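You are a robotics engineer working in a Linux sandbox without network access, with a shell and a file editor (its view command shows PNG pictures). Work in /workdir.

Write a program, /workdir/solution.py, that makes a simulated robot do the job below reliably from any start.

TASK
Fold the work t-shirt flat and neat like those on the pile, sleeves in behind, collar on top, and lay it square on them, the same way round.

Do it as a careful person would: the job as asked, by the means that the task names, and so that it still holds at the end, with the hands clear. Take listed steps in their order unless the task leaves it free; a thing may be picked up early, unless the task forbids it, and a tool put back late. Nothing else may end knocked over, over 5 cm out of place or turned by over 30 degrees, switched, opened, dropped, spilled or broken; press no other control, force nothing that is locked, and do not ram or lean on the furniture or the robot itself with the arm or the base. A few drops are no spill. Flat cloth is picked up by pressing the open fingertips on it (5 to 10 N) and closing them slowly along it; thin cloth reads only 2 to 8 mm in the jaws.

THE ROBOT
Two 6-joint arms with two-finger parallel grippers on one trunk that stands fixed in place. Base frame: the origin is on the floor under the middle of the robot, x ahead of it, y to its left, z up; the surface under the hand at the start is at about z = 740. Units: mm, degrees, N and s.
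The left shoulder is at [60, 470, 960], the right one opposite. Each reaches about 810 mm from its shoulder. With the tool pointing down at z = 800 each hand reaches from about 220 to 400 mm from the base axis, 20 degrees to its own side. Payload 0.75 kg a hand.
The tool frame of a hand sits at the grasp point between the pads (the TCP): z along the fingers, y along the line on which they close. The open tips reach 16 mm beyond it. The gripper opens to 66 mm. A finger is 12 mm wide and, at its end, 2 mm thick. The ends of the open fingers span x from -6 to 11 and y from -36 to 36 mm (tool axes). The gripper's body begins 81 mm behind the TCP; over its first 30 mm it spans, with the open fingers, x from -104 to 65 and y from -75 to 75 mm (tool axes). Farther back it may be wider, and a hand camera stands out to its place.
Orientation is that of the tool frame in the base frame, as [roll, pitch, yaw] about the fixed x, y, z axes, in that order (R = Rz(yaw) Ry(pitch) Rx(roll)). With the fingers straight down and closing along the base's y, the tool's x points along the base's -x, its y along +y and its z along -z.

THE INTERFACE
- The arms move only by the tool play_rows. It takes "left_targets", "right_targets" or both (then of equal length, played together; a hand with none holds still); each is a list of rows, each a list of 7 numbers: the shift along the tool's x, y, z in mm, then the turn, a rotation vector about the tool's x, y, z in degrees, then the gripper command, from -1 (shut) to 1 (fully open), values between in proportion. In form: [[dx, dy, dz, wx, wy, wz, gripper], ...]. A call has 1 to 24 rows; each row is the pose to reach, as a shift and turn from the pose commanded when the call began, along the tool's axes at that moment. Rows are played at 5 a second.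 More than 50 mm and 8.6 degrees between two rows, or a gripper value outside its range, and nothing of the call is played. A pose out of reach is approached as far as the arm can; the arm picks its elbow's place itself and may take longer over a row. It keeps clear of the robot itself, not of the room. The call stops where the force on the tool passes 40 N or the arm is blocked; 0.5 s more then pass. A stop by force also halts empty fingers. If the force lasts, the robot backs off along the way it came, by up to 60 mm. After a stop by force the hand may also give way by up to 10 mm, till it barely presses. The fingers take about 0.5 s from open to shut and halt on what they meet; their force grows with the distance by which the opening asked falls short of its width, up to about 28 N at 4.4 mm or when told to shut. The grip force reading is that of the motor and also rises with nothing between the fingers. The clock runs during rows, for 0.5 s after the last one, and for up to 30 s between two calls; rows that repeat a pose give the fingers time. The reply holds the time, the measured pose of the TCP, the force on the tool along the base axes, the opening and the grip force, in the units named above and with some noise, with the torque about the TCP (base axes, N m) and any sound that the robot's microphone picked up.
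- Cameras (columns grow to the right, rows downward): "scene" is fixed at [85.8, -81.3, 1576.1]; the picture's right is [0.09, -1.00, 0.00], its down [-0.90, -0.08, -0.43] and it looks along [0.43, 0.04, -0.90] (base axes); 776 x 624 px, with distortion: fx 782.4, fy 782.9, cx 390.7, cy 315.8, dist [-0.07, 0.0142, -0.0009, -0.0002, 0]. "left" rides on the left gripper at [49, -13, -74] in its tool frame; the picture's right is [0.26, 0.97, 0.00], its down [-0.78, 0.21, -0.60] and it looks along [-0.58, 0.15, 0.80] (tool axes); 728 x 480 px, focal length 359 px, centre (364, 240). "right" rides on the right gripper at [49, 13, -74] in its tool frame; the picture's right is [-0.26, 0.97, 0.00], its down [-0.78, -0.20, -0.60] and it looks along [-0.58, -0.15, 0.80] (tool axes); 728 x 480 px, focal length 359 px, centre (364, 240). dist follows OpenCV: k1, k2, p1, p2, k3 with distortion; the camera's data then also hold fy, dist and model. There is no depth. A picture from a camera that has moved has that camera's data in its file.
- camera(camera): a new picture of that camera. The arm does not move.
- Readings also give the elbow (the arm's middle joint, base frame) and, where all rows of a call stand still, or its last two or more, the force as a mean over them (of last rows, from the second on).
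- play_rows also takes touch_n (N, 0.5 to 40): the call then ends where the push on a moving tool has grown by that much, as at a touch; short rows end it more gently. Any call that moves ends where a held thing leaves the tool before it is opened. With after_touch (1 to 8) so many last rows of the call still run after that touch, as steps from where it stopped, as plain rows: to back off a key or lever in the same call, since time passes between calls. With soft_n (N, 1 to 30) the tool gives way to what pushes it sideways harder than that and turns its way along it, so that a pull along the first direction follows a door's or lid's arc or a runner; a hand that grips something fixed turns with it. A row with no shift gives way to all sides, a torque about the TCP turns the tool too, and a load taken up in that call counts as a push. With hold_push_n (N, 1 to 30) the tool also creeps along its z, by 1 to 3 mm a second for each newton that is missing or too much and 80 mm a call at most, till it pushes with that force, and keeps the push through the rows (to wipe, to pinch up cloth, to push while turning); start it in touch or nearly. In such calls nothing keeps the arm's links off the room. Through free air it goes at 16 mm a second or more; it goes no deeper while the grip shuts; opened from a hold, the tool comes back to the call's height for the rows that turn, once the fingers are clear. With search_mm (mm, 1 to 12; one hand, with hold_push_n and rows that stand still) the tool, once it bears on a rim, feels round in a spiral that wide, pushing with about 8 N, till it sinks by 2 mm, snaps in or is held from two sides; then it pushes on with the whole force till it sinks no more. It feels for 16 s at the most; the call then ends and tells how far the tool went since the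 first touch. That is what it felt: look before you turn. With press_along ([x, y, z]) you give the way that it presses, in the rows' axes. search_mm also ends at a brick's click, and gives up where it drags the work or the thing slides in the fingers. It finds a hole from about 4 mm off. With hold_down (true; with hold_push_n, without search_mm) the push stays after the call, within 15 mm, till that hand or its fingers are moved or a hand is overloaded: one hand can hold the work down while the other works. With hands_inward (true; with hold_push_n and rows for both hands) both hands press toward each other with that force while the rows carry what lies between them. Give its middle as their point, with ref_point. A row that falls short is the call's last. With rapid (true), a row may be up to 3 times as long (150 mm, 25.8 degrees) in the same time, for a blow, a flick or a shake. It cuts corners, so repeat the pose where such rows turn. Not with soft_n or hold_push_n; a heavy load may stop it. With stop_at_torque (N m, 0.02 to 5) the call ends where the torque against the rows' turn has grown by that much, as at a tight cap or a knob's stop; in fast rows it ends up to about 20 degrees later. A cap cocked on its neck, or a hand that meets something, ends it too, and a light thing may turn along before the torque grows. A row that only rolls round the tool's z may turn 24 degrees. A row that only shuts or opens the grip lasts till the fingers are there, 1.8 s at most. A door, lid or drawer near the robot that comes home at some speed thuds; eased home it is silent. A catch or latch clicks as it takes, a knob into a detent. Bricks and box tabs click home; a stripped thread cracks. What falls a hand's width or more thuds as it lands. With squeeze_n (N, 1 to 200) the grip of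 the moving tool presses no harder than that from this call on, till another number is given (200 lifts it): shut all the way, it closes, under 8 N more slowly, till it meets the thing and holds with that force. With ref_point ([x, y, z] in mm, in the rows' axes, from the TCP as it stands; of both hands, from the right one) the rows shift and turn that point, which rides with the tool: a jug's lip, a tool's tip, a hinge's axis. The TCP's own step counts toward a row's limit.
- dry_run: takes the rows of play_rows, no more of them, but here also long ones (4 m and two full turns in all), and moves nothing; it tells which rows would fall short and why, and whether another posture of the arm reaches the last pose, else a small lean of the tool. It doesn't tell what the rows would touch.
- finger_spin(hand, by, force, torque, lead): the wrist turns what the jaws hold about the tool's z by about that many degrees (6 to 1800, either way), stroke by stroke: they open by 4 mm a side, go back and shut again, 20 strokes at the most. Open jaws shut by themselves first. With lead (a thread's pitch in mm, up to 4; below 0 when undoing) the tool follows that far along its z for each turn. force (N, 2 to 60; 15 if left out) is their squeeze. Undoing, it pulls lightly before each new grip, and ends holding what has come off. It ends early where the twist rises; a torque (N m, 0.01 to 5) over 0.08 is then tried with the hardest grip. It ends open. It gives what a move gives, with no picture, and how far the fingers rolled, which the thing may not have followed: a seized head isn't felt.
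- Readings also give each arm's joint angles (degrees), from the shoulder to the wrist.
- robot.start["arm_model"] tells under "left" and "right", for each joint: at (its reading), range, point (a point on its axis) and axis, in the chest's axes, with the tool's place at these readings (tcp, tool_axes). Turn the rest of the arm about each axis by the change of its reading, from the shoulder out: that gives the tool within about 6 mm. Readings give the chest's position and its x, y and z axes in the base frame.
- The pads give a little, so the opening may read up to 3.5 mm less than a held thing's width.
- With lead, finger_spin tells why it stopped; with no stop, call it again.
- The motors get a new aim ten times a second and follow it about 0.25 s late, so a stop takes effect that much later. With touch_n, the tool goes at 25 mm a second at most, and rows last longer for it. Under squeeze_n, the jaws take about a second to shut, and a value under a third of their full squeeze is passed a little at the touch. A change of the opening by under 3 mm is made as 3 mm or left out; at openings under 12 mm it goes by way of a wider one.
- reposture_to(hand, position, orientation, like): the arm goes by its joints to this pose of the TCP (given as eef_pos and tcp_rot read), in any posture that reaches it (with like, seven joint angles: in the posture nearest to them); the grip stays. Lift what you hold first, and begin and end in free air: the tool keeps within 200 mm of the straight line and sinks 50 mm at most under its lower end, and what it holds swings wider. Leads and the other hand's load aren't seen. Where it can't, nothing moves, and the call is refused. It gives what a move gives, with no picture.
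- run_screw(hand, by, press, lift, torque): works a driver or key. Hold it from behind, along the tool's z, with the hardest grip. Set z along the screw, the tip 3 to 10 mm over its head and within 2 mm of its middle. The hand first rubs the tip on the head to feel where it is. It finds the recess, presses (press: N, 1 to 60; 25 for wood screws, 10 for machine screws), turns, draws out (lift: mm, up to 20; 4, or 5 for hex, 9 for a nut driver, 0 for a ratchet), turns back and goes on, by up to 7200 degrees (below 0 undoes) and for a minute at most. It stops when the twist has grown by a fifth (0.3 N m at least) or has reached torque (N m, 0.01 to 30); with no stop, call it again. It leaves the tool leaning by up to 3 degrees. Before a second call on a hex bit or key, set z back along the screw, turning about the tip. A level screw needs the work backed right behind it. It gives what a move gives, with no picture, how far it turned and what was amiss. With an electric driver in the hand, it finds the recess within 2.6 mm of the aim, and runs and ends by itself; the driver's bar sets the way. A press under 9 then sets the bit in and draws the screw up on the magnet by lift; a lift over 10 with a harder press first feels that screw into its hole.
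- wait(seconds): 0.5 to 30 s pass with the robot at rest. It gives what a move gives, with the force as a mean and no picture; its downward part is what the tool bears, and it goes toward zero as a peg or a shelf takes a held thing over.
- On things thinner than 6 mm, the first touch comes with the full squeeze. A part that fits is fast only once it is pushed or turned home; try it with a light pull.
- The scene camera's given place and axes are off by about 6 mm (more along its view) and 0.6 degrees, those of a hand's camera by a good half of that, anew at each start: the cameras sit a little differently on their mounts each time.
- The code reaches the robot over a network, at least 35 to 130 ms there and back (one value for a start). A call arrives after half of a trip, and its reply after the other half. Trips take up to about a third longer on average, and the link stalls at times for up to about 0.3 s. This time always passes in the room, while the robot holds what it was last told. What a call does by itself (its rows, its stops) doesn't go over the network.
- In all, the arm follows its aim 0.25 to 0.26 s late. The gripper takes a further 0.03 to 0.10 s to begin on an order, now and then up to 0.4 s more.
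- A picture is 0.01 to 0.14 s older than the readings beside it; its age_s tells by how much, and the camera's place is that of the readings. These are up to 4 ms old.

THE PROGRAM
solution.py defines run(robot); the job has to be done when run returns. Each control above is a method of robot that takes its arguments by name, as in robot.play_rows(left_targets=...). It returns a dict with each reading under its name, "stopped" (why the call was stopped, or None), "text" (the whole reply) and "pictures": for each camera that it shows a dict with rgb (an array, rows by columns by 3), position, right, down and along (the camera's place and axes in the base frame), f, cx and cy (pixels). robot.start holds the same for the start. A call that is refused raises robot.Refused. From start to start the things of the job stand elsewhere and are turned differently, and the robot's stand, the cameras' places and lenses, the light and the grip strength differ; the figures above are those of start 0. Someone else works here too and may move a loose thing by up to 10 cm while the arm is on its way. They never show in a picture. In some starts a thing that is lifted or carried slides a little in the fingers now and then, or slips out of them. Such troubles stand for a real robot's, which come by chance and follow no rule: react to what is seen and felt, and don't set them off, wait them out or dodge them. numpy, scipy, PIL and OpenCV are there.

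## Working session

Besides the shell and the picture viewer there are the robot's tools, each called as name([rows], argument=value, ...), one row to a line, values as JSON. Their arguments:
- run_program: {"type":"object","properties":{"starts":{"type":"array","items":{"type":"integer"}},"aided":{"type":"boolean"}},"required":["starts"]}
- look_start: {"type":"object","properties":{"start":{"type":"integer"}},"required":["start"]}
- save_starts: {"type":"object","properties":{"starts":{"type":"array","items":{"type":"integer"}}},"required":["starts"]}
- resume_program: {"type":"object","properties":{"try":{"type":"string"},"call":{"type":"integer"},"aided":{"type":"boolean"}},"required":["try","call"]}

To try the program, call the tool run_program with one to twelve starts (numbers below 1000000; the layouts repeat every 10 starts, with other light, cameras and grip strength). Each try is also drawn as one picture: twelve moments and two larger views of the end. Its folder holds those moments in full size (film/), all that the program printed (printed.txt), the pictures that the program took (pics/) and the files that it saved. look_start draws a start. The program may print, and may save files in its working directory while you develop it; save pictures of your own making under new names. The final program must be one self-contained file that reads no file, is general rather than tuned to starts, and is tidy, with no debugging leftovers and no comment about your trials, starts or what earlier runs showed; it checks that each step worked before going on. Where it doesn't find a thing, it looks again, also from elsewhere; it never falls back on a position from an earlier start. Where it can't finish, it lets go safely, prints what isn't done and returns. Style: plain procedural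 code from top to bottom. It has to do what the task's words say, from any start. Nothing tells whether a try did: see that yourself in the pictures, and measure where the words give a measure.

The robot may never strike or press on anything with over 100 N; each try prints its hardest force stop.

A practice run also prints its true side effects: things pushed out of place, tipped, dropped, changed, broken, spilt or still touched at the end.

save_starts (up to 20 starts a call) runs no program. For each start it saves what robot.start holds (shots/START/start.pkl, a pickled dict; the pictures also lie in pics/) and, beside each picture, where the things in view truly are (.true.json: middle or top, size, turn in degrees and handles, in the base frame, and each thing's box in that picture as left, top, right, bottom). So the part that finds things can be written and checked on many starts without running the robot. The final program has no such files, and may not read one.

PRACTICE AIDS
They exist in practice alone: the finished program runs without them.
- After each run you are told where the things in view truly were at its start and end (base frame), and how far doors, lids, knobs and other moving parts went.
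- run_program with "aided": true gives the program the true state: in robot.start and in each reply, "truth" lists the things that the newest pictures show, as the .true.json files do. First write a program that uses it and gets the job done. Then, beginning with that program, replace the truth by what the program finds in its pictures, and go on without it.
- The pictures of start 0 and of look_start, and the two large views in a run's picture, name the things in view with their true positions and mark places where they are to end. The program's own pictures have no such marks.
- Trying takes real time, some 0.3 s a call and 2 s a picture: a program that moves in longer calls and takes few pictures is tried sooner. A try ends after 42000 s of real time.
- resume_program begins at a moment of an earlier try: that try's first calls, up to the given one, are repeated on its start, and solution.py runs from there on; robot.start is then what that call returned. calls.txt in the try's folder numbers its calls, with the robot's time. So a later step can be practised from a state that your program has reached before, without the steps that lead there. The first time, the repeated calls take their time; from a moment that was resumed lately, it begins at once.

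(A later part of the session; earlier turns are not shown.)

```bash
cd /workdir && cat src/a_head.py src/b_motion.py src/e_hands.py
```

```text
"""Folds the t-shirt like those on the pile and lays it on them. Units: mm and degrees, base frame."""
import re
from collections import Counter
from contextlib import suppress

import cv2
import numpy as np
from scipy.ndimage import gaussian_filter
from scipy.optimize import least_squares
from scipy.spatial.transform import Rotation

TABLE = 740.0
PILE_TOP = 779.0
SHIRT_TOP = 792.0
SHOULDER = {'left': np.array([60.0, 470, 960]), 'right': np.array([60.0, -470, 960])}
HANDS = ('left', 'right')
ATTEMPTS = 12

state = {}


class Trouble(Exception):
    """A step did not work. The reason may be followed by the remedies to try, one for each time that it occurs."""


# ---------------------------------------------------------------- plane geometry

def way(deg):
    return np.array([np.cos(np.radians(deg)), np.sin(np.radians(deg))])


def bearing(v):
    return np.degrees(np.arctan2(v[1], v[0]))


def wrap(deg):
    return (deg + 180) % 360 - 180


def turned(deg, r):
    r = np.asarray(r, float)
    c, s = np.cos(np.radians(deg)), np.sin(np.radians(deg))
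    return np.stack([c * r[..., 0] - s * r[..., 1], s * r[..., 0] + c * r[..., 1]], -1)


def placed(pose, r):
    """Point r of a thing whose pose is (x, y, turn)."""
    return pose[..., :2] + turned(pose[..., 2], r)


def relative(pose, p):
    return turned(-pose[2], np.asarray(p, float) - pose[:2])


def at(xy, z):
    xy = np.asarray(xy, float)
    return np.concatenate([xy, np.broadcast_to(z, xy.shape[:-1])[..., None]], -1)


# ---------------------------------------------------------------- moving the hands
# A hand's aim is [x, y, z, head, lean x, lean y, grip]: the jaws close across the heading, and the
# fingertips lean away from straight down by the lean vector.

TIP = 16.0
HAND_POINTS = np.array([[x, y, z] for x in (-104, 0, 68) for y in (-75, 0, 75) for z in (-81, -96, -111)]
                       + [[-135, 0, -125], [75, 0, -65], [45, 0, -170], [0, 45, -170], [0, -45, -170]], float)


def azimuth(hand, p):
    return bearing(np.asarray(p[:2]) - SHOULDER[hand][:2])


def tool_axes(head, lean):
    turn = Rotation.from_rotvec([lean[1], -lean[0], 0], degrees=True) * Rotation.from_euler('z', head, degrees=True)
    return turn.as_matrix() * [-1, 1, -1]


def pointing(lean):
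    tilt = np.radians(np.hypot(*lean))
    return np.append(np.radians(lean) * np.sinc(tilt / np.pi), -np.cos(tilt))


def reaches(hand, p, lean):
    """Whether the arm's links and joint ranges allow this pose."""
    upper, fore = 305.8, 300.0
    wrist = p - 200 * pointing(lean) - SHOULDER[hand]
    out, span = np.hypot(*wrist[:2]), np.linalg.norm(wrist)
    if not 150 < span < 597 or out < 60:
        return False
    rise = np.arctan2(wrist[2], out) + np.arccos((upper ** 2 + span ** 2 - fore ** 2) / (2 * upper * span))
    forearm = (wrist - upper * np.append(wrist[:2] / out * np.cos(rise), np.sin(rise))) / fore
    return 10.5 < np.degrees(rise) < 170 and forearm @ pointing(lean) > np.cos(np.radians(119))


def clears(p, head, lean):
    """Whether the hand's body stays off the table and off the platform that the arms stand on."""
    body = p + HAND_POINTS @ tool_axes(head, lean).T
    return body[:, 2].min() > TABLE + 15 and ((body[:, 0] > 188) | (body[:, 2] > 848)).all()


def least_lean(hand, p, lean):
    """The lean, with as much added outward as the reach to p needs."""
    out = way(azimuth(hand, p))
    for extra in range(125):
        if reaches(hand, p, lean + extra * out):
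            return lean + extra * out
    raise Trouble(f'the {hand} hand cannot reach {np.round(p)}')


def measured(hand):
    return np.array(state['reply'][hand + '_eef_pos'], float)


def width(hand):
    return state['reply'][hand + '_grip_width']


def aim(hand):
    return state[hand][:3].copy()


def adopt_reading(hand, grip):
    """Takes the measured pose for the aim."""
    p = measured(hand)
    axes = Rotation.from_euler('xyz', state['reply'][hand + '_tcp_rot'], degrees=True).as_matrix()
    z = axes[:, 2]
    lean = way(bearing(z)) * np.degrees(np.arctan2(np.hypot(*z[:2]), -z[2]))
    x = Rotation.from_rotvec([-lean[1], lean[0], 0], degrees=True).apply(-axes[:, 0])
    state[hand] = np.array([*p, azimuth(hand, p) + wrap(bearing(x) - azimuth(hand, p)), *lean, grip])


def goal(p=None, head=None, lean=None, grip=None):
    """A waypoint. What is left out stays; a plain number as lean means away from the shoulder."""
    return p, head, lean, grip


def tips_to(hand, p, head):
    """The waypoint that brings the fingertips to p, as upright as the reach allows."""
    p = np.asarray(p, float)
    lean = 90 * way(azimuth(hand, p)) * (np.linalg.norm(p - SHOULDER[hand]) > 600)
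    for _ in range(3):
        lean = least_lean(hand, p - TIP * pointing(lean), np.zeros(2))
    return goal(p - TIP * pointing(lean), head, lean)


def within_range(hand, pose):
    out = azimuth(hand, pose)
    head = np.clip(pose[3], out - 171, out + 171)
    return np.array([*pose[:3], head, *least_lean(hand, pose[:3], pose[4:6]), pose[6]])


def next_aim(hand, last, waypoint):
    p, head, lean, grip = waypoint
    new = last.copy()
    if p is not None:
        arm = p - SHOULDER[hand]
        new[:3] = SHOULDER[hand] + arm * min(1, 792 / np.linalg.norm(arm))
    if head is not None:
        new[3] = head
    if lean is not None:
        new[4:6] = lean * way(azimuth(hand, new)) if np.isscalar(lean) else lean
    if grip is not None:
        new[6] = grip
    return within_range(hand, new)


def rows_between(starts, ends, step, turn):
    """Equally many aims for each hand, no farther apart than a row may be."""
    count = 1
    while True:
        rows, excess = {}, 0
        for hand in starts:
            rows[hand] = np.linspace(starts[hand], ends[hand], count + 1)
            for row in rows[hand][1:-1]:
                row[:] = within_range(hand, row)
            change = np.diff(rows[hand], axis=0)
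            turns = Rotation.from_matrix([tool_axes(row[3], row[4:6]) for row in rows[hand]])
            angle = np.degrees((turns[:-1].inv() * turns[1:]).magnitude().max())
            limit = turn if change[:, [0, 1, 2, 4, 5]].any() else 23
            excess = max(excess, np.linalg.norm(change[:, :3], axis=1).max() / step,
                         np.abs(change[:, 3]).max() / 30, angle / limit)
        if excess <= 1:
            return {hand: list(rows[hand][1:]) for hand in rows}
        if count > 200:
            raise Trouble('no smooth way to the pose')
        count = max(count + 1, int(count * min(excess, 4)))


def play(rows, rapid):
    """Plays the rows. Gives None, or how many were played where the last of these fell short."""
    targets = {}
    for hand in rows:
        axes = tool_axes(state[hand][3], state[hand][4:6])
        targets[hand + '_targets'] = [
            [*(axes.T @ (row[:3] - aim(hand))).tolist(),
             *Rotation.from_matrix(axes.T @ tool_axes(row[3], row[4:6])).as_rotvec(degrees=True).tolist(),
             float(row[6])] for row in rows[hand]]
    try:
        reply = state['reply'] = state['robot'].play_rows(**targets, rapid=rapid)
    except state['robot'].Refused as refusal:
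        raise Trouble(f'a move was refused: {refusal}')
    short = re.search(r'out of reach.*?row (\d+)', reply['text'])
    for hand in rows:
        state[hand] = rows[hand][int(short[1]) - 1 if short else -1].copy()
    trace_move(rows)  #D
    for hand in rows:
        if reply['stopped'] or f'{hand} hand out of reach' in reply['text']:
            adopt_reading(hand, state[hand][6])
    if reply['stopped']:
        raise Trouble(reply['stopped'])
    return short and int(short[1])


def move(step=45, rapid=False, **ways):
    """Takes the hands (left=, right=) together through their waypoints. A row that falls short is passed by."""
    limits = (85, 17) if rapid else (step, 8)
    last = {hand: state[hand] for hand in ways}
    rows = {hand: [] for hand in ways}
    for i in range(max(map(len, ways.values()))):
        new = {hand: next_aim(hand, last[hand], ways[hand][i] if i < len(ways[hand]) else goal()) for hand in ways}
        for hand, part in rows_between(last, new, *limits).items():
            rows[hand] += part
        last = new
    misses = 0
    while any(map(len, rows.values())):
        played = play({hand: rows[hand][:24] for hand in rows}, rapid)
        rows = {hand: rows[hand][played or 24:] for hand in rows}
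        if played and any(map(len, rows.values())):
            onward = {hand: rows[hand][:2][-1] for hand in rows}
            joint = rows_between({hand: state[hand] for hand in rows}, onward, *limits)
            rows = {hand: joint[hand] + rows[hand][2:] for hand in rows}
            misses += 1
        if misses > 5:
            break
    if any(np.linalg.norm(aim(hand) - last[hand][:3]) > 25 for hand in ways):
        raise Trouble('a pose was out of reach')


def shift(hands, by):
    move(**{hand: [goal(aim(hand) + by)] for hand in hands})


def upward_force(hand):
    return state['reply'][hand + '_ft_force'][2]


def press(free):
    """Lowers the hands till each pushes some 8 N more than it read in free air. An arm is softer farther out."""
    for _ in range(7):
        ways = {}
        for hand in free:
            missing = 8.5 - (upward_force(hand) - free[hand])
            softness = (np.linalg.norm((aim(hand) - SHOULDER[hand])[:2]) / 560) ** 2
            if missing < -8 or missing > 3 and measured(hand)[2] - aim(hand)[2] < 22:
                ways[hand] = [goal(aim(hand) - [0, 0, np.sign(missing) * np.clip(abs(missing) * softness, 2.5, 9)])]
        if not ways:
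            return
        move(**ways)


def shut(hands):
    """Closes the fingers slowly. The slight rocking keeps a row from waiting on jaws that cloth has halted."""
    poses = {hand: state[hand].copy() for hand in hands}
    for _ in range(5):
        ways = {}
        for hand, pose in poses.items():
            grips = [*np.linspace(min(1, width(hand) / 33 - 1), -1, 7)[1:], -1, -1, -1]
            ways[hand] = [goal(pose[:3] + at(1.2 * (-1) ** i * way(pose[3]), 0), pose[3], pose[4:6], grip)
                          for i, grip in enumerate(grips)]
        try:
            return move(**ways)
        except Trouble as trouble:
            for hand in hands:
                poses[hand][2] += 4 if 'force' in str(trouble) and hand in str(trouble) else 0
    raise Trouble('the fingers did not close')


def holds(hand):
    return state[hand][6] < -0.9 and width(hand) > 0.6


def check_hold(hands):
    for hand in hands:
        if not holds(hand):
            raise Trouble(f'the {hand} hand holds no cloth')


def release(hands, up=120):
    steps = ((1.5, -0.3), (3, 0.3), (12, 0.3), (up, 1))
    move(**{hand: [goal(aim(hand) + [0, 0, rise], grip=grip) for rise, grip in steps] for hand in hands})



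# ---------------------------------------------------------------- looking and pinching

# From here a hand, rolled right round, looks down on the table and leaves the scene camera's view free.
LOOKOUT = {'left': (np.array([380.0, 260, 1320]), 168, 40), 'right': (np.array([400.0, -420, 1330]), -168, 38)}
CAMERA = {'left': np.array([49, -13, -74]), 'right': np.array([49, 13, -74])}


def look(hands, aside=(0, 0, 0)):
    """Views of the table from the scene camera and from these empty hands."""
    move(rapid=True, **{hand: [goal(p + aside, azimuth(hand, p + aside) + roll, lean, 1), goal(), goal()]
                        for hand, (p, roll, lean) in LOOKOUT.items() if hand in hands})
    return [view for view in map(take_view, ('scene', *hands)) if view]


def reading_error(hand):
    """How far the fingertips are shifted and turned from where they are read, as the hand's camera tells.
    The hand rises where the camera sees too little of the table."""
    for _ in range(3):
        if take_view(hand):
            break
        note('no registration', hand)  #D
        move(**{hand: [goal(aim(hand) + [0, 0, 80]), goal(), goal()]})
    turn, shift = np.split(state['change'][hand], 2)
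    to_tips = tool_axes(state[hand][3], state[hand][4:6]) @ ([0, 0, TIP] - CAMERA[hand])
    error = (shift + Rotation.from_rotvec(turn, degrees=True).apply(to_tips) - to_tips) * [1, 1, 0]
    note('reading error', hand, error, turn)  #D
    return error, turn


def pinch_pose(hand, xy, heading, level=TABLE, slant=0):
    """The pose nearest to this heading and slant in which both fingertips get to the place, or None."""
    beside_pile = level < PILE_TOP and (np.abs(relative(state['pile'], xy)) < PILE_HALF + 32).all()
    if beside_pile or lookup(state['room'], xy) < 48:
        return None
    out = azimuth(hand, xy)
    for cost in range(0, 100, 3):
        for swing in range(-cost, cost + 1, 3):
            for tilt in {slant + cost - abs(swing), slant - cost + abs(swing)}:
                head = out + wrap(heading + swing - out)
                lean = tilt * way(head)
                p = at(xy, level) - TIP * pointing(lean)
                if abs(tilt) <= 42 and abs(head - out) < 165 and reaches(hand, p + at(8 * way(out), 0), lean) \
                        and reaches(hand, p + [0, 0, 50], lean) and clears(p, head, lean):
                    return p, head, lean
    return None


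def pinch(poses, opening=1, lift=45):
    """Presses the open fingertips on the cloth at the given poses, closes them and lifts a little."""
    move(rapid=True, **{hand: [goal(p + [0, 0, 200], head, lean, opening)] for hand, (p, head, lean) in poses.items()})
    move(**{hand: [goal(p + [0, 0, 150], lean=lean), goal(), goal()] for hand, (p, _, lean) in poses.items()})
    places, ways = {}, {}
    for hand, (p, head, lean) in poses.items():
        error, turn = reading_error(hand)
        places[hand] = p - error
        ways[hand] = [goal(places[hand] + [0, 0, rise], head - turn[2], lean + [turn[1], -turn[0]])
                      for rise in (70, 35, 35)]
    move(**ways)
    free = {hand: upward_force(hand) for hand in poses}
    with suppress(Trouble):
        move(**{hand: [goal(p + aim(hand) - measured(hand) + [0, 0, rise]) for rise in (22, 12, 6, 2)]
                for hand, p in places.items()})
    press(free)
    for hand in poses:  #D
        note('pinch', hand, 'miss', measured(hand) - places[hand])  #D
    shut(poses)
    shift(poses, [0, 0, lift])
    check_hold(poses)
```

```bash
cd /workdir && cat src/d_find.py; cat /tmp/s2.py; cat tools/skews.py
```

```text
# ---------------------------------------------------------------- finding the pile and the shirt

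# Outline of a folded shirt, its collar toward +x.
PILE_OUTLINE = np.array([[-171, -135], [142, -137], [175, -72], [163, -30], [163, 30], [175, 72], [142, 137],
                         [-171, 135], [-177, 0]], float)
PILE_HALF = np.array([186.0, 143.0])

# How far the sleeves begin from the far edge of the spread shirt (less where its hem is turned under), and how far
# from that edge the cross fold then belongs.
TO_SLEEVES = (290, 378, 415)
TO_FOLD = (200, 315, 333)


def outline_points(polygon, gap=12):
    """Points along an anticlockwise polygon, and the outward normals there."""
    points, normals = [], []
    for a, b in zip(polygon, np.roll(polygon, -1, axis=0)):
        length = np.linalg.norm(b - a)
        count = max(1, round(length / gap))
        points += [a + (b - a) * (i + 0.5) / count for i in range(count)]
        normals += [turned(-90, b - a) / length] * count
    return np.array(points), np.array(normals)


def pose_grid(centre, spans, steps):
    ranges = [c + np.arange(-span, span + step / 2, step) for c, span, step in zip(centre, spans, steps)]
    return np.stack(np.meshgrid(*ranges), -1).reshape(-1, 3)


def fit_pile(views, outline, top, near):
    """The pose of the pile, as (x, y, direction of the collar), and the share of its outline that shows."""
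    chart = chart_of(views[::-1], TABLE + 6, top)

    def scores(poses, margin, gap):
        points, normals = outline_points(outline, gap)
        smooth = cv2.GaussianBlur(chart, (0, 0), margin / CELL / 2)
        parts = [(lookup(smooth, placed(some[:, None], points - margin * normals))
                  - lookup(smooth, placed(some[:, None], points + margin * normals))).mean(1) / 2
                 for some in np.array_split(poses, len(poses) // 4000 + 1)]
        return np.concatenate(parts)

    poses = pose_grid((480, -250, 0), (260, 450, 90), (14, 14, 6)) if near is None else \
        pose_grid(near, (130, 130, 36), (10, 10, 4))
    pose = poses[scores(poses, 18, 40).argmax()]
    best = []
    for pose in [pose] + ([pose + [0, 0, 180]] if near is None else []):
        for margin, size in ((10, 4), (5, 1.5)):
            poses = pose_grid(pose, (5 * size, 5 * size, 1.5 * size), (size, size, 0.3 * size))
            score = scores(poses, margin, 12)
            pose = poses[score.argmax()]
        best.append((score.max(), np.array([*pose[:2], wrap(pose[2])])))
    score, pose = max(best, key=lambda pair: pair[0])
    return pose, score


def shirt_mask(views, pile):
    """The map cells of the largest piece of cloth beside the pile."""
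    chart = chart_of(views, TABLE + 5)
    hidden = np.zeros(chart.shape, np.uint8)
    outline = placed(pile, [[180, 142], [-180, 142], [-180, -142], [180, -142]])
    for view in views:
        eye = view['position']
        shadow = eye[:2] + (outline - eye[:2]) * (eye[2] - TABLE) / (eye[2] - PILE_TOP)
        hull = cv2.convexHull(cell_of(np.r_[outline, shadow])[:, ::-1].astype(np.int32))
        cv2.fillConvexPoly(hidden, hull, 1)
    cloth = (chart > 0.3) & (cv2.dilate(hidden, disc(5)) == 0) & (MAP_XY[..., 0] > 150) & (MAP_XY[..., 0] < 820)
    cloth = cv2.morphologyEx(cloth.astype(np.uint8), cv2.MORPH_OPEN, disc(2))
    cloth = cv2.morphologyEx(cloth, cv2.MORPH_CLOSE, disc(3))
    contours = cv2.findContours(cloth, cv2.RETR_EXTERNAL, cv2.CHAIN_APPROX_NONE)[0]
    largest = max(contours, key=cv2.contourArea, default=None)
    if largest is None or cv2.contourArea(largest) * CELL ** 2 < 10000:
        raise Trouble('the shirt was not seen')
    return cv2.drawContours(np.zeros_like(cloth), [largest], 0, 1, -1)


def border_of(mask):
    """The border of a mask as points, anticlockwise."""
    contour = max(cv2.findContours(mask, cv2.RETR_EXTERNAL, cv2.CHAIN_APPROX_NONE)[0], key=len)[:, 0]
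    points = MAP_XY[contour[:, 1], contour[:, 0]]
    return points if cv2.contourArea(points.astype(np.float32), True) > 0 else points[::-1]


def place_at(mask, tip):
    """Where to pinch an end of the cloth, and the direction from that end into the cloth."""
    inside = MAP_XY[mask > 0]
    inward = bearing(inside[np.linalg.norm(inside - tip, axis=1) < 45].mean(0) - tip)
    return np.maximum(tip + 22 * way(inward), [252, -np.inf]), inward


def tips_of(mask, toward):
    """The ends that stick out, best first. Ends that lie toward the given vector count more."""
    border = border_of(mask)
    body = cv2.morphologyEx(mask, cv2.MORPH_OPEN, disc(17))
    jutting = np.minimum(lookup(cv2.distanceTransform(1 - body, cv2.DIST_L2, 5), border) * CELL, 60)
    score = np.linalg.norm(border - MAP_XY[mask > 0].mean(0), axis=1) + jutting + border @ toward
    tips = []
    while len(tips) < 6 and score.max() > -np.inf:
        tips.append(border[score.argmax()])
        score[np.linalg.norm(border - tips[-1], axis=1) < 90] = -np.inf
    return tips


def corners_of(mask, radius, sharpness):
    """The border, and the indices on it of corners where cloth fills less than this share of a disc."""
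    border, kernel = border_of(mask), disc(round(radius / CELL))
    filled = lookup(cv2.filter2D(mask.astype(np.float32), -1, kernel / kernel.sum()), border)
    least = np.min([np.roll(filled, i) for i in range(-8, 9)], axis=0)
    return border, np.flatnonzero((filled == least) & (filled < sharpness))


def find_cuff(mask, side):
    """The near end of the sleeve that sticks out on this side (1 left, -1 right) of the half-folded shirt."""
    border = border_of(mask)
    outer = border[side * border[:, 1] > (side * border[:, 1]).max() - 25]
    return outer[np.argmax(outer @ [-0.3, side])]


def seam_chart(view, level):
    """Thin dark lines in the cloth, as complex numbers whose angle is twice that of the line's normal."""
    cloth = cv2.erode((sample(view, view['kind'], MAP_XY, level) > 0.5).astype(np.uint8), disc(3))
    grey = sample(view, view['grey'], MAP_XY, level)
    xx, xy, yy = (gaussian_filter(grey, 1.3, order=order) for order in ((2, 0), (1, 1), (0, 2)))
    across = xx - yy + 2j * xy
    dark = np.maximum(xx + yy + np.abs(across), 0)
    noise = np.median(dark[cloth > 0]) if cloth.any() else 1
    return gaussian_filter(np.tanh((dark / (3 * noise + 1e-6)) ** 2) * cloth * np.exp(1j * np.angle(across)), 1.3)


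def collar_scores(seams, poses):
    """How well the two lines of the collar's front band show. A pose is the middle between the collar's peaks and
    the direction of the head."""
    t = np.radians(np.linspace(-78, 78, 25))
    best = -1
    for depth in (39, 46, 53, 60, 67, 74, 81):
        arcs = [np.stack([-(depth + band) * np.cos(t) ** 1.1, (73 + band) * np.sin(t)], -1) for band in (0, 20)]
        normals = np.angle(np.concatenate([np.gradient(arc, axis=0) @ [1j, -1] for arc in arcs]))
        found = lookup(seams, placed(poses[:, None], np.concatenate(arcs)))
        best = np.maximum(best, (found * np.exp(-2j * (normals + np.radians(poses[:, 2:])))).real.mean(1))
    return best


def find_collar(views, mask, heading):
    """The pose of the collar, whose peaks must lie on the shirt's border and point about this way, front up."""
    border, corners = corners_of(mask, 20, 0.47)
    poses = np.reshape([[*(border[a] + border[b]) / 2, bearing(border[b] - border[a]) - 90]
                        for a in corners for b in corners
                        if 125 < np.linalg.norm(border[b] - border[a]) < 175 and (b - a) % len(border) < 130], (-1, 3))
    poses = poses[(np.abs(wrap(poses[:, 2] - heading)) < 15) & (lookup(mask, placed(poses, [-6, 0])) == 0)]
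    if not len(poses):
        raise Trouble('the collar does not lie free', 'spread', 'spread', 'afresh')
    near = (poses[:, None] + pose_grid((0, 0, 0), (8, 8, 6), (4, 4, 3))).reshape(-1, 3)
    scores = np.max([collar_scores(seam_chart(view, TABLE + 5), near).reshape(len(poses), -1)
                     for view in views], (0, 2))
    note('collar', poses[scores.argmax()], scores.max())  #D
    if scores.max() < 0.2:
        raise Trouble('the front of the collar does not show', 'other end')
    return poses[scores.argmax()]


def find_far_edge(border):
    """The pose of the cloth's far edge and the indices of its two ends. None unless it is long and straight."""
    left, right = (np.argmax(border @ way(angle)) for angle in (40, -45))
    points = np.roll(border, -right, axis=0)[:(left - right) % len(border)][25:-25]
    if len(points) < 110:
        return None
    slope, offset = np.polyfit(points[:, 1], points[:, 0], 1)
    line = np.array([offset, 0, -np.degrees(np.arctan(slope))])
    return (line, left, right) if abs(line[2]) < 20 and np.abs(relative(line, points)[:, 0]).max() < 22 else None


def find_waist(mask):
    """For each hand the place on its side where the cross fold belongs, and the direction from there along the fold.
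    None unless the lower half of the shirt lies flat, its hem away from the robot and no sleeve in the way."""
    border = border_of(mask)
    hem = find_far_edge(border)
    if not hem:
        return None
    line, left, right = hem
    flanks, sleeves = [], []
    for corner, side in ((left, 1), (right, -1)):
        down, across = relative(line, border[(corner + side * np.arange(300)) % len(border)]).T
        flank = np.s_[np.argmax(down < -50):np.argmax(down < -260)]
        if len(down[flank]) < 60:
            return None
        fit = np.polyfit(down[flank], across[flank], 1)
        bulge = side * (across - np.polyval(fit, down))
        if np.abs(bulge[flank]).max() > 22:
            return None
        flanks.append(fit - [0, 18 * side])
        sleeves += list(-down[(bulge > 16) & (down < -260)][:1])
    depth = np.interp(np.mean(sleeves or TO_SLEEVES[1:]), TO_SLEEVES, TO_FOLD)
    ends = [[-depth, np.polyval(fit, -depth)] for fit in flanks]
    note('waist', line, sleeves, depth, ends[0][1] - ends[1][1])  #D
    if min(sleeves, default=np.inf) < depth + 36 or not 408 < ends[0][1] - ends[1][1] < 470:
        return None
    return {hand: (placed(line, end), line[2] - 90 * side) for hand, end, side in zip(HANDS, ends, (1, -1))}


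def fold_edge(border):
    edge = find_far_edge(border)
    if not edge:
        raise Trouble('the shirt is not folded straight across', 'spread', 'afresh')
    return edge[0]


def find_fold(mask):
    """For each hand a place near its end of the cross fold, and the direction from there along the fold."""
    border = border_of(mask)
    line = fold_edge(border)
    along = relative(line, border)
    along = along[along[:, 0] > -25, 1]
    return {'left': (placed(line, [-18, along.max() - 18]), line[2] - 90),
            'right': (placed(line, [-18, along.min() + 18]), line[2] + 90)}


def measure_half(views, mask):
    """The pose of the shirt folded in half (middle of the fold, direction of the collar) and its length."""
    line = fold_edge(border_of(mask))
    collar = find_collar(views, mask, line[2] + 180)
    back, middle = relative(line, collar[:2])
    skew = wrap(collar[2] - line[2] - 180)
    note('half', collar, 'length', -back, 'skew', skew)  #D
    if not 342 < -back < 385 or abs(skew) > 7:
        raise Trouble('the cross fold is not where it belongs', 'spread', 'spread', 'afresh')
    return np.array([*placed(line, [0, middle]), line[2] + 180]), -back


def covered_border(views, pile):
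    """The border of the pile with the shirt on it, in the pile's frame. None where no cloth shows there."""
    charts = np.array([chart_of([view], SHIRT_TOP) for view in views])
    cloth = ((charts.max(0) > 0.3) & (charts.min(0) > -0.3)).astype(np.uint8)
    cloth = cv2.morphologyEx(cv2.morphologyEx(cloth, cv2.MORPH_CLOSE, disc(2)), cv2.MORPH_OPEN, disc(2))
    pieces = cv2.connectedComponents(cloth)[1]
    piece = lookup(pieces, placed(pile, PILE_OUTLINE / 2)).max()
    return relative(pile, border_of((pieces == piece).astype(np.uint8))) if piece else None


def collar_on_pile(views, pile):
    poses = pose_grid((170, 0, 0), (32, 28, 9), (4, 4, 3))
    poses = at(placed(pile, poses[:, :2]), pile[2] + poses[:, 2])
    score = max(collar_scores(seam_chart(view, PILE_TOP + 6), poses).max() for view in views)
    note('collar on pile', score)  #D
    return score > 0.2
exec(open('/workdir/tools/dev.py').read())
import itertools
D=pickle.load(open('/workdir/keep/skews.pk','rb')); K,M,runs=pickle.load(open('/tmp/M.pk','rb'))
state['room']=np.full(MAP_XY.shape[:2],999.); E=[]
CA={'left':np.array([[.26,.97,0],[-.78,.21,-.6],[-.58,.15,.8]]),'right':np.array([[-.26,.97,0],[-.78,-.2,-.6],[-.58,-.15,.8]])}
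for i in range(len(D)):
    d=D[i]; half=d['half']; state['pile']=P=d['P']; g={'left':18,'right':max(262,d['length']-104)}; v=143 if d['run']<'061' else 139
    poses={h:pinch_pose(h,placed(half,[g[h],v]),half[2]-190,slant=21) for h in HANDS}; f={}
    for k,(c,ok,p,A,ch) in enumerate(d['H']):
        U,_,Vt=np.linalg.svd(A.T@CA[c]); T=U@Vt; tcp=p-T@CAMERA[c]; tt=T@([0,0,TIP]-CAMERA[c]); err=ch[3:]+Rotation.from_rotvec(ch[:3],degrees=True).apply(tt)-tt
        aimp=poses[c][0]+[0,0,150] if k>1 else at(placed(P,[-170 if c=='left' else 110,125]),960); t='cp'[k//2]+c[0]; a=half[2] if k>1 else P[2]
        for n,x in (('lag',tcp-aimp),('err',err)):
            u=turned(-a,x[:2]); f[t+n+'u'],f[t+n+'v'],f[t+n+'z']=u[0],u[1],x[2]
    f['rx']=poses['right'][0][0]; f['ry']=poses['right'][0][1]; f['rhead']=poses['right'][1]; f['rlean']=np.hypot(*poses['right'][2]); f['lhead']=poses['left'][1]; f['llean']=np.hypot(*poses['left'][2]); f['new']=d['run']>'061'
    E.append(f)
K2=list(E[0]); M2=np.array([[e[k] for k in K2] for e in E],float)
for i in np.argsort(M[:,0]): print(runs[i][9:],int(M[i,0]),M2[i,-7:-1].round().astype(int),'foldmid',int(M[i,10]),M2[i,:24].round().astype(int))
print(K2)
K=K+K2; M=np.c_[M,M2]; y=M[:,0]
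for n in (1,2,3):
    R=[]
    for c in itertools.combinations(range(4,len(K)),n):
        A=np.c_[M[:,c],np.ones(len(y))]; w=np.linalg.lstsq(A,y,rcond=None)[0]; R.append(((y-A@w).std(),[K[j] for j in c],w.round(2).tolist()))
    for r in sorted(R)[:6]: print(r)
# skews.py runs : shear of the packet with what might explain it
exec(open('/workdir/tools/dev.py').read())
from multiprocessing import Pool
def one(run):
  try:
    global note
    F=pics(run); N={num(f):f for f in F if num(f)}; cam=lambda n:N.get(n,'_x.png')[:-4].split('_')[-1]
    checks=[n for n in N if cam(n)=='scene' and cam(n+1)=='right']
    last=checks[-1]; checks=[n for n in checks if n>last-12]
    see=max(n for n in N if n<checks[0] and cam(n)=='scene' and cam(n+2)=='right')
    views_of([N[n] for n in N if n<=4]+[N[n] for n in N if cam(n)=='scene' and see-150<n<=see]); g=state['grain']
    V=views_of([N[see+i] for i in range(3)]+[N[see+4]],g); P,s=fit_pile(V[:3],PILE_OUTLINE,PILE_TOP,np.array([440,-300,-50.]))
    L=[]; note=lambda *a:L.append(a); m=shirt_mask(V,P); half,length=measure_half(V,m); skew=L[-1][5]
    hb=relative(half,border_of(m))
    r,c=np.mgrid[0:230,0:380]; ph=photo(V); xy=cell_of(placed(half,np.stack([420-2*r,380-2*c],-1))).astype(np.float32); him=cv2.remap(ph,xy[...,1],xy[...,0],1)
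    H=[]
    for n in [n for n in N if n>see+4][:4]:
        ok=views_of([N[n]],state['grain']); c=picture(N[n]); H.append((cam(n),bool(ok),np.array(c['position']),np.array([c[k] for k in ('right','down','along')]),state['change'][cam(n)].copy()))
    W=views_of([N[n+i] for n in checks for i in (0,1)],state['grain']); R=[v for v in W if 'right' in v['file']]
    B=covered_border(R,P)
    poses=pose_grid((170,0,0),(32,28,12),(2,2,1.5)); w=at(placed(P,poses[:,:2]),P[2]+poses[:,2]); sc=sum(collar_scores(seam_chart(v,785),w) for v in R)
    return dict(run=run,P=P,half=half,length=length,skew=skew,hb=hb,H=H,B=B,collar=poses[sc.argmax()],him=him,im=pile_view(R[-1],P,792,s=2.08))
  except Exception as e: print(run,e)
pickle.dump([r for r in Pool(2).map(one,sys.argv[1:]) if r],open('/workdir/keep/skews.pk','wb'))
```

```bash
cd /workdir && cat /tmp/s.py; python3 /tmp/s.py | tail -70; python3 /tmp/s2.py | cut -c1-170
```

```text
exec(open('/workdir/tools/dev.py').read())
D=pickle.load(open('/workdir/keep/skews.pk','rb')); X=[]
for d in D:
    B=d['B']; rear=lambda v:B[(abs(B[:,1]-v)<12)&(B[:,0]<0),0].mean()
    d['shear']=rear(-110)-rear(110); f=dict(shear=d['shear'],ang=d['collar'][2],cu=d['collar'][0],cv=d['collar'][1],skew=d['skew'],length=d['length'],px=d['P'][0],py=d['P'][1],pa=d['P'][2],ha=wrap(d['half'][2]-180))
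    hb=d['hb']; s=hb[(hb[:,0]>15)&(hb[:,0]<50),1]; f['foldmid']=(s.max()+s.min())/2; f['vmax']=hb[:,1].max(); f['vmin']=hb[:,1].min()
    e=lambda v:hb[(abs(hb[:,1]-v)<15)&(hb[:,0]<60),0].mean(); f['bow']=e(0)-(e(180)+e(-180))/2; f['e139']=e(139)-e(-139)
    for k,(c,ok,p,A,ch) in enumerate(d['H']):
        t='cp'[k//2]+c[0]
        for i,n in enumerate(('rx','ry','rz','sx','sy','sz')): f[t+n]=ch[i]
        f[t+'z']=p[2]
    X.append(f)
K=list(X[0]); M=np.array([[x.get(k,np.nan) for k in K] for x in X]); o=np.argsort(M[:,1])
print(K[:15])
for i in o: print(D[i]['run'][9:],M[i,:15].round(0).astype(int))
for j,k in enumerate(K):
    g=np.isfinite(M[:,j]); print(k,f'mean {M[g,j].mean():.1f} sd {M[g,j].std():.1f} r_shear {np.corrcoef(M[g,0],M[g,j])[0,1]:.2f} r_ang {np.corrcoef(M[g,1],M[g,j])[0,1]:.2f}')
pickle.dump((K,M,[d['run'] for d in D]),open('/tmp/M.pk','wb'))
sel=list(o[:9])+list(o[-9:])
grid([label(np.hstack([D[i]['him'],D[i]['im']]),D[i]['run'][9:]) for i in sel],3)
137 [  -6   -3  186  -16    0  358  450 -310  -48    0   -9  295 -317    3   -1]
146 [  -7   -2  168   -2    1  370  454 -292  -44    0   -3  289 -305    2    0]
132 [  -1   -2  194  -10    0  374  444 -308  -48    0  -12  283 -316   -1    1]
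141 [  11   -2  188    6   -1  367  448 -318  -49    1    0  304 -314    4    0]
145 [ -11    0  176  -22   -3  358  437 -310  -56    1   -6  293 -299    2    0]
139 [ -10    0  188   -6   -2  379  452 -306  -56   -1    4  295 -303    2    0]
133 [   3    0  200    0    3  365  434 -320  -62    0  -41  252 -332    1   -1]
122 [   7    0  172   16   -1  356  446 -294  -44   -1  -16  281 -301    6    0]
150 [  -9    0  194   -2    0  372  438 -306  -56    1  -14  284 -313    3   -2]
136 [ -13    0  186  -10    1  370  454 -312  -56    0  -13  286 -304    1    0]
128 [   1    2  184   12    0  356  466 -320  -49    1  -25  249 -313    7   -2]
118 [   2    2  166   10    0  354  468 -302  -48    0  -26  265 -347    5   -1]
131 [   4    3  162  -24   -3  376  432 -326  -49    0   -4  299 -300    4    1]
147 [  -1    3  182  -12   -1  359  462 -294  -43   -2  -15  289 -297    1   -1]
148 [ -19    3  170   -4    1  356  444 -318  -54   -1  -10  281 -305    1    0]
144 [   8    4  184   -2    5  352  436 -300  -54   -3  -23  271 -317    2   -4]
143 [   5    4  196    4    3  346  456 -326  -58   -2  -30  263 -330   14   -4]
134 [ -13    4  164    8    0  365  446 -310  -46   -1   -5  304 -307    0    1]
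124 [   0    6  184    2    4  377  438 -306  -53   -3  -18  275 -319    2    0]
123 [  -1    6  194   -4    2  377  446 -330  -58   -1  -26  265 -332    2    0]
130 [   3    8  178    2    5  359  440 -318  -61   -1   -5  301 -315   -4    1]
114 [   5    8  164   10    2  362  438 -314  -52   -3  -17  277 -304    9   -4]
135 [ -11    8  188   -8    2  357  432 -310  -47    1  -13  284 -324    3   -1]
115 [   9    9  178    4    1  364  450 -306  -44    2   -3  286 -294    4    1]
140 [   3    9  194   -2    1  351  448 -330  -55    1  -21  276 -321    0    0]
125 [  -3   10  170    2   -1  359  468 -328  -53    1    0  280 -300   -2   -1]
152 [   8   10  182   -4    4  365  450 -310  -48   -1  -20  279 -311    2   -1]
shear mean -3.2 sd 11.1 r_shear 1.00 r_ang 0.30
ang mean 0.5 sd 5.6 r_shear 0.30 r_ang 1.00
cu mean 179.2 sd 11.7 r_shear 0.22 r_ang 0.18
cv mean -4.1 sd 10.1 r_shear 0.35 r_ang 0.38
skew mean 0.6 sd 1.9 r_shear 0.29 r_ang 0.44
length mean 362.8 sd 8.6 r_shear -0.12 r_ang -0.08
px mean 446.5 sd 10.4 r_shear -0.05 r_ang 0.09
py mean -314.1 sd 12.0 r_shear 0.31 r_ang -0.06
pa mean -52.2 sd 5.4 r_shear 0.22 r_ang 0.01
ha mean -0.3 sd 1.2 r_shear -0.10 r_ang -0.10
foldmid mean -10.9 sd 10.5 r_shear -0.43 r_ang -0.35
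vmax mean 283.4 sd 13.3 r_shear -0.38 r_ang -0.23
vmin mean -309.9 sd 12.2 r_shear -0.19 r_ang -0.27
bow mean 3.5 sd 4.7 r_shear 0.04 r_ang -0.17
e139 mean -0.3 sd 1.5 r_shear -0.37 r_ang -0.30
clrx mean -0.0 sd 2.1 r_shear 0.07 r_ang -0.27
clry mean -0.9 sd 2.2 r_shear 0.09 r_ang 0.18
clrz mean -0.3 sd 1.6 r_shear 0.06 r_ang 0.04
clsx mean -3.9 sd 8.5 r_shear -0.08 r_ang 0.18
clsy mean -0.5 sd 8.1 r_shear -0.06 r_ang 0.16
clsz mean 1.1 sd 6.2 r_shear -0.38 r_ang 0.24
clz mean 1049.2 sd 3.9 r_shear -0.23 r_ang 0.06
crrx mean 0.4 sd 3.1 r_shear -0.16 r_ang -0.21
crry mean 0.3 sd 1.9 r_shear -0.14 r_ang -0.36
crrz mean 0.0 sd 1.9 r_shear 0.19 r_ang 0.35
crsx mean 1.0 sd 9.6 r_shear -0.08 r_ang 0.12
crsy mean 1.9 sd 9.0 r_shear 0.08 r_ang 0.23
crsz mean 0.2 sd 4.7 r_shear 0.15 r_ang 0.23
crz mean 1031.2 sd 2.4 r_shear -0.34 r_ang 0.16
plrx mean 0.4 sd 2.5 r_shear 0.01 r_ang -0.26
plry mean -0.9 sd 1.5 r_shear 0.21 r_ang 0.28
plrz mean -0.5 sd 1.9 r_shear 0.05 r_ang 0.01
plsx mean -1.5 sd 9.1 r_shear -0.04 r_ang 0.08
plsy mean 0.6 sd 7.1 r_shear -0.07 r_ang 0.08
plsz mean 0.1 sd 3.8 r_shear -0.27 r_ang 0.35
plz mean 952.2 sd 5.5 r_shear -0.16 r_ang 0.04
prrx mean -0.1 sd 1.9 r_shear -0.10 r_ang -0.09
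prry mean 0.4 sd 3.1 r_shear -0.18 r_ang -0.28
prrz mean -0.2 sd 2.1 r_shear 0.20 r_ang 0.45
prsx mean 1.4 sd 10.3 r_shear -0.33 r_ang -0.13
prsy mean -1.5 sd 8.8 r_shear -0.12 r_ang 0.08
prsz mean 0.8 sd 3.9 r_shear -0.03 r_ang 0.04
prz mean 953.8 sd 6.4 r_shear 0.57 r_ang 0.25
153 -34 [337 116  17  36 -10  21] foldmid 14 [  3   5   6  -7   8   8   8  -1   1 -14   9  -5  -2  -1   4   3  -7   3  -4   0 -11  -8 -13   2]
151 -34 [349  81   4  27 -11  27] foldmid -4 [ 0  4 -2  2 -6 10  2 -2 -1 10 -3  8 -4 -3  0  0  5  7 -3  0 -5 -9 11 -2]
129 -23 [340  77   2  21 -13  24] foldmid 1 [  1   4   3  -2   2  -8   1  -3   0  -1   4   0  -5  -3   1 -11  -1   1  -4   1   7 -12  12  -6]
148 -18 [344  87   7  27 -11  24] foldmid -10 [  0   3  -1   4   0   9  -3   1   1  -6   2  -3  -7  -1   5  -3   3   3   0  -3   3  -2 -12   3]
138 -13 [324  74  -4  21 -10  21] foldmid -5 [  3   3   4   2 -20   5   3  -4   0   0 -15   0   1   1   0   9  13   5   2  -2  -1  19   2   0]
136 -12 [342  79   2  24 -10  27] foldmid -12 [-2  6  8  4  3  6  1 -5 -4  1  5 -1 -1  0  5  1 -5  1 -7 -5  4 -2 -4  1]
134 -12 [333  91   7  27 -11  21] foldmid -4 [  2   5  -4 -10  -3  10   1  -4  -3  -6   5   3  -1   1  -1   8  -7   4   5  -4   2   4  -7  11]
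135 -11 [348  64  -6  21  -9  30] foldmid -13 [ 5  6  3  8 -8  7  3 -2 -1  2  9 -2 -1  2  6  1  7  6  0 -2 -1 -7 12 -6]
145 -10 [360  73   3  24 -12  30] foldmid -6 [  0   3   6  11   1   3  -1   2  -2  10  11   3  -4   2   6 -10   5   4   3  -4   0  -9   3  -5]
139 -10 [335  92   7  27 -11  24] foldmid 4 [-2  3 -4  2 -6  1 -1 -3 -3  3 -8  4 -3 -2 -1  4  5  0  1 -4  7 -3 17 -6]
150 -9 [347  79   3  27 -12  27] foldmid -13 [ -1   3   1   2  15  -4   1  -2   1   4  17  -4  -2  -1   2 -19  -7  -1  -2  -1   4 -20  -1  -5]
117 -8 [334  94   7  30 -11  21] foldmid 1 [ 0  3 -5 -5  0 -3  0 -1 -2 -4 -1 -2 -1 -1 -2 -2 -4  4  0 -3  4 -5  1  1]
146 -6 [334  94  11  24 -10  21] foldmid -2 [ -2   1   6  -9   4   0   0   1  -3  -7   8   5  -1   0   3  -2 -10   3   5  -1  -4   2  -7   6]
137 -5 [351  76   2  24 -10  30] foldmid -8 [  2   2  -7  14  -4   4   0  -3  -1   8   4   0  -4  -2  -2  -2   9   4  -2  -1   2 -16  16   2]
149 -5 [331  79  -1  24 -10  21] foldmid -9 [ 3  2  5 -8 -7  4  0 -1 -1 -7 -3 -2 -4  0 -3 16 -9  1 -6 -4  2  7  7 -9]
125 -3 [334  77   0  21 -12  21] foldmid 0 [  5   4   2  -2 -10   5   0  -4  -1 -11   2  -3  -4   3   9  12   9   6   1  -3   1   0   9  -3]
132 -1 [337  69  -4  21 -10  30] foldmid -11 [ 2  2  1  2  4  3  1 -4 -1  8  4  5 -4 -2 -5 -8  4  2  0 -3  1 -4  2  1]
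147 -1 [338  86   6  24 -12  24] foldmid -14 [-4  1 -6 -2 -5 -2 -4  1 -5 -6 -2 -1 -3 -1  1  2 -4 -1  4  0  3 -4  1  1]
123 0 [321  68 -11  24 -11  27] foldmid -25 [-2  1  7 -7  1  3  0  2  0 -2  3  2 -5 -1  5  3 -6  3  0 -2  0  6 -8  2]
116 0 [333  63 -10  21 -10  27] foldmid -10 [ -1   0  -2   1 -12   1   1  -3  -2  -1 -14   0  -1   1   2   8   8   1   2  -3  -1   6   6  -1]
124 0 [322  75  -4  21 -13  27] foldmid -18 [ -1   5  -2  -3   3   4  -2   1  -2   9   9   2  -4   0   5 -12  -2   3   2  -3   2  -8  -2   5]
142 0 [340  73  -1  24 -10  27] foldmid -15 [  1   5  -6  -2   2   5  -3  -6 -12   4   1  12  -1  -1   1  -2  -3   3   6   1  -3   9  -6   9]
119 0 [339  73  -1  21 -13  24] foldmid -9 [  0   3   1  -2   3 -10   0  -3  -3  -8   6  -2  -3  -1  -2  -2  -2  -5  -3  -1   6  -4  11  -7]
128 1 [329  62  -9  21 -12  24] foldmid -25 [ -1   4  -4 -10  -9  10   1  -2  -3 -15   4  -2  -1   3  -2  19  -7   4  -1  -4   4  18 -10  -1]
118 1 [335  61 -10  21 -10  27] foldmid -25 [ 6  5  5  4 -4  4  0  0 -4 -8  0  2 -3  0  6  6  4 -2  0  1 -1  8 -9  2]
140 2 [348  61  -6  21 -12  30] foldmid -21 [  1   1   5   9   8  -4  -1   1  -1   8  10   0  -2  -2   5 -12  -2  -3   0  -4  -1 -12   5   1]
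133 2 [342  53 -10  21 -10  33] foldmid -40 [ -3  -1   2 -13   2   6   2   0   1  -6   9   6  -2   0   4   1 -17   5  -1  -2  -1   3 -14   6]
130 2 [337  86   4  27 -11  24] foldmid -5 [  2   5  -2  -7   8  -5   4  -1  -1  -3   2   5  -2   0   6  -8 -13  -1  -1  -3   3   2 -14   5]
131 4 [331  73  -4  24 -10  27] foldmid -4 [  0   2  -6   1 -20  -1  -3  -3  -5   6  -8   4  -4  -2   0   5  12   3  -1  -5   3   4  26   0]
143 5 [321  66 -12  21 -12  24] foldmid -29 [ 0  0  0 -5 -4  5  1 -3 -1 -2  5 -3 -2 -2  4  4 -2  5  3 -5  3 -2  3 -2]
114 5 [320  65 -13  21 -13  24] foldmid -17 [  1   2  -4   2   0   3   1  -1  -3   2   1  -5  -1   1  -3  -3   8   1   2  -3   4 -10   3   4]
120 5 [314  69 -11  21 -11  21] foldmid -3 [ -2  -1   0  -4 -19 -17  -1   0  -3  -9 -20  -6  -3  -2  -2   8   5 -10   1  -1   0  12  10  -6]
122 7 [328  84   4  21 -11  21] foldmid -15 [  1   1  -3 -17  -3   1   2  -1  -2 -24   0  -1  -5  -2  -1  13 -11   0   2  -2   3   8 -10   3]
127 7 [336  87   4  27 -11  24] foldmid -9 [ 3  6 -3  5  1 -4  1  0 -5  3  9 -3 -2  0 -1 -3 -4 -2  2 -5  5 -8  6 -5]
152 7 [355  70   1  21 -11  33] foldmid -20 [  2   7  -5   9   4   2   1  -5  -1  11   3   7  -4  -2   0 -13   2   1   1  -1   3  -5  -2   7]
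144 8 [317  74  -7  24 -16  21] foldmid -23 [ 3  4  2 -2 -3  5  1  0  0 -1  2  2 -2 -1 -2  8  4  0  1 -3  1  5  0  9]
115 9 [330  73  -5  24  -8  21] foldmid -2 [  1   0  -1 -14  -7   3   0  -1  -2 -15   4   3  -4   3   4  18  -4   7   1  -4  -3  20  -2   1]
141 10 [355  77   3  27  -9  30] foldmid 0 [ -2  -3  -2  13  -1   2  -4  -3  -3  15   4   5  -3  -2   1  -9  16   4   0  -3   7 -17  25  -1]
126 14 [323  65  -9  21 -12  21] foldmid -3 [  1   1   0  -1  -5 -18   0  -3  -4  -6   0  -2  -3  -2   3  -4   4 -12   3  -3   4   5   7  -2]
['cllagu', 'cllagv', 'cllagz', 'clerru', 'clerrv', 'clerrz', 'crlagu', 'crlagv', 'crlagz', 'crerru', 'crerrv', 'crerrz', 'pllagu', 'pllagv', 'pllagz', 'plerru', 'plerrv',
(np.float64(9.110859761868412), ['prz'], [0.99, -948.62])
(np.float64(9.155642717644183), ['rhead'], [-0.89, -4.14])
(np.float64(9.42082689221832), ['ry'], [-0.5, 34.85])
(np.float64(9.579583393375882), ['rlean'], [-1.73, 37.7])
(np.float64(10.003368730515168), ['foldmid'], [-0.46, -8.21])
(np.float64(10.134138904781771), ['new'], [-9.05, 1.42])
(np.float64(7.703684224250524), ['py', 'rhead'], [0.42, -1.04, 128.13])
(np.float64(8.174005407397225), ['py', 'ry'], [0.4, -0.58, 165.56])
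(np.float64(8.228489357235288), ['pa', 'rhead'], [0.76, -1.02, 35.43])
(np.float64(8.361853965896909), ['foldmid', 'clsz'], [-0.58, -0.9, -8.54])
(np.float64(8.361991790192743), ['foldmid', 'clerrz'], [-0.58, -0.87, -8.41])
(np.float64(8.375714573316658), ['prz', 'prlagu'], [0.91, 1.32, -874.85])
(np.float64(6.912633473609824), ['py', 'clerrz', 'rhead'], [0.42, -0.53, -0.98, 126.92])
(np.float64(6.939850157975094), ['py', 'clsz', 'rhead'], [0.41, -0.54, -0.98, 126.69])
(np.float64(7.166068705743945), ['py', 'plerrz', 'rhead'], [0.4, -0.72, -0.97, 123.36])
(np.float64(7.2371023489783), ['py', 'plsz', 'rhead'], [0.41, -0.69, -1.03, 124.74])
(np.float64(7.258696722401679), ['pa', 'clerrz', 'rhead'], [0.83, -0.61, -0.97, 39.68])
(np.float64(7.277874792261039), ['pa', 'clsz', 'rhead'], [0.83, -0.62, -0.96, 39.65])
```

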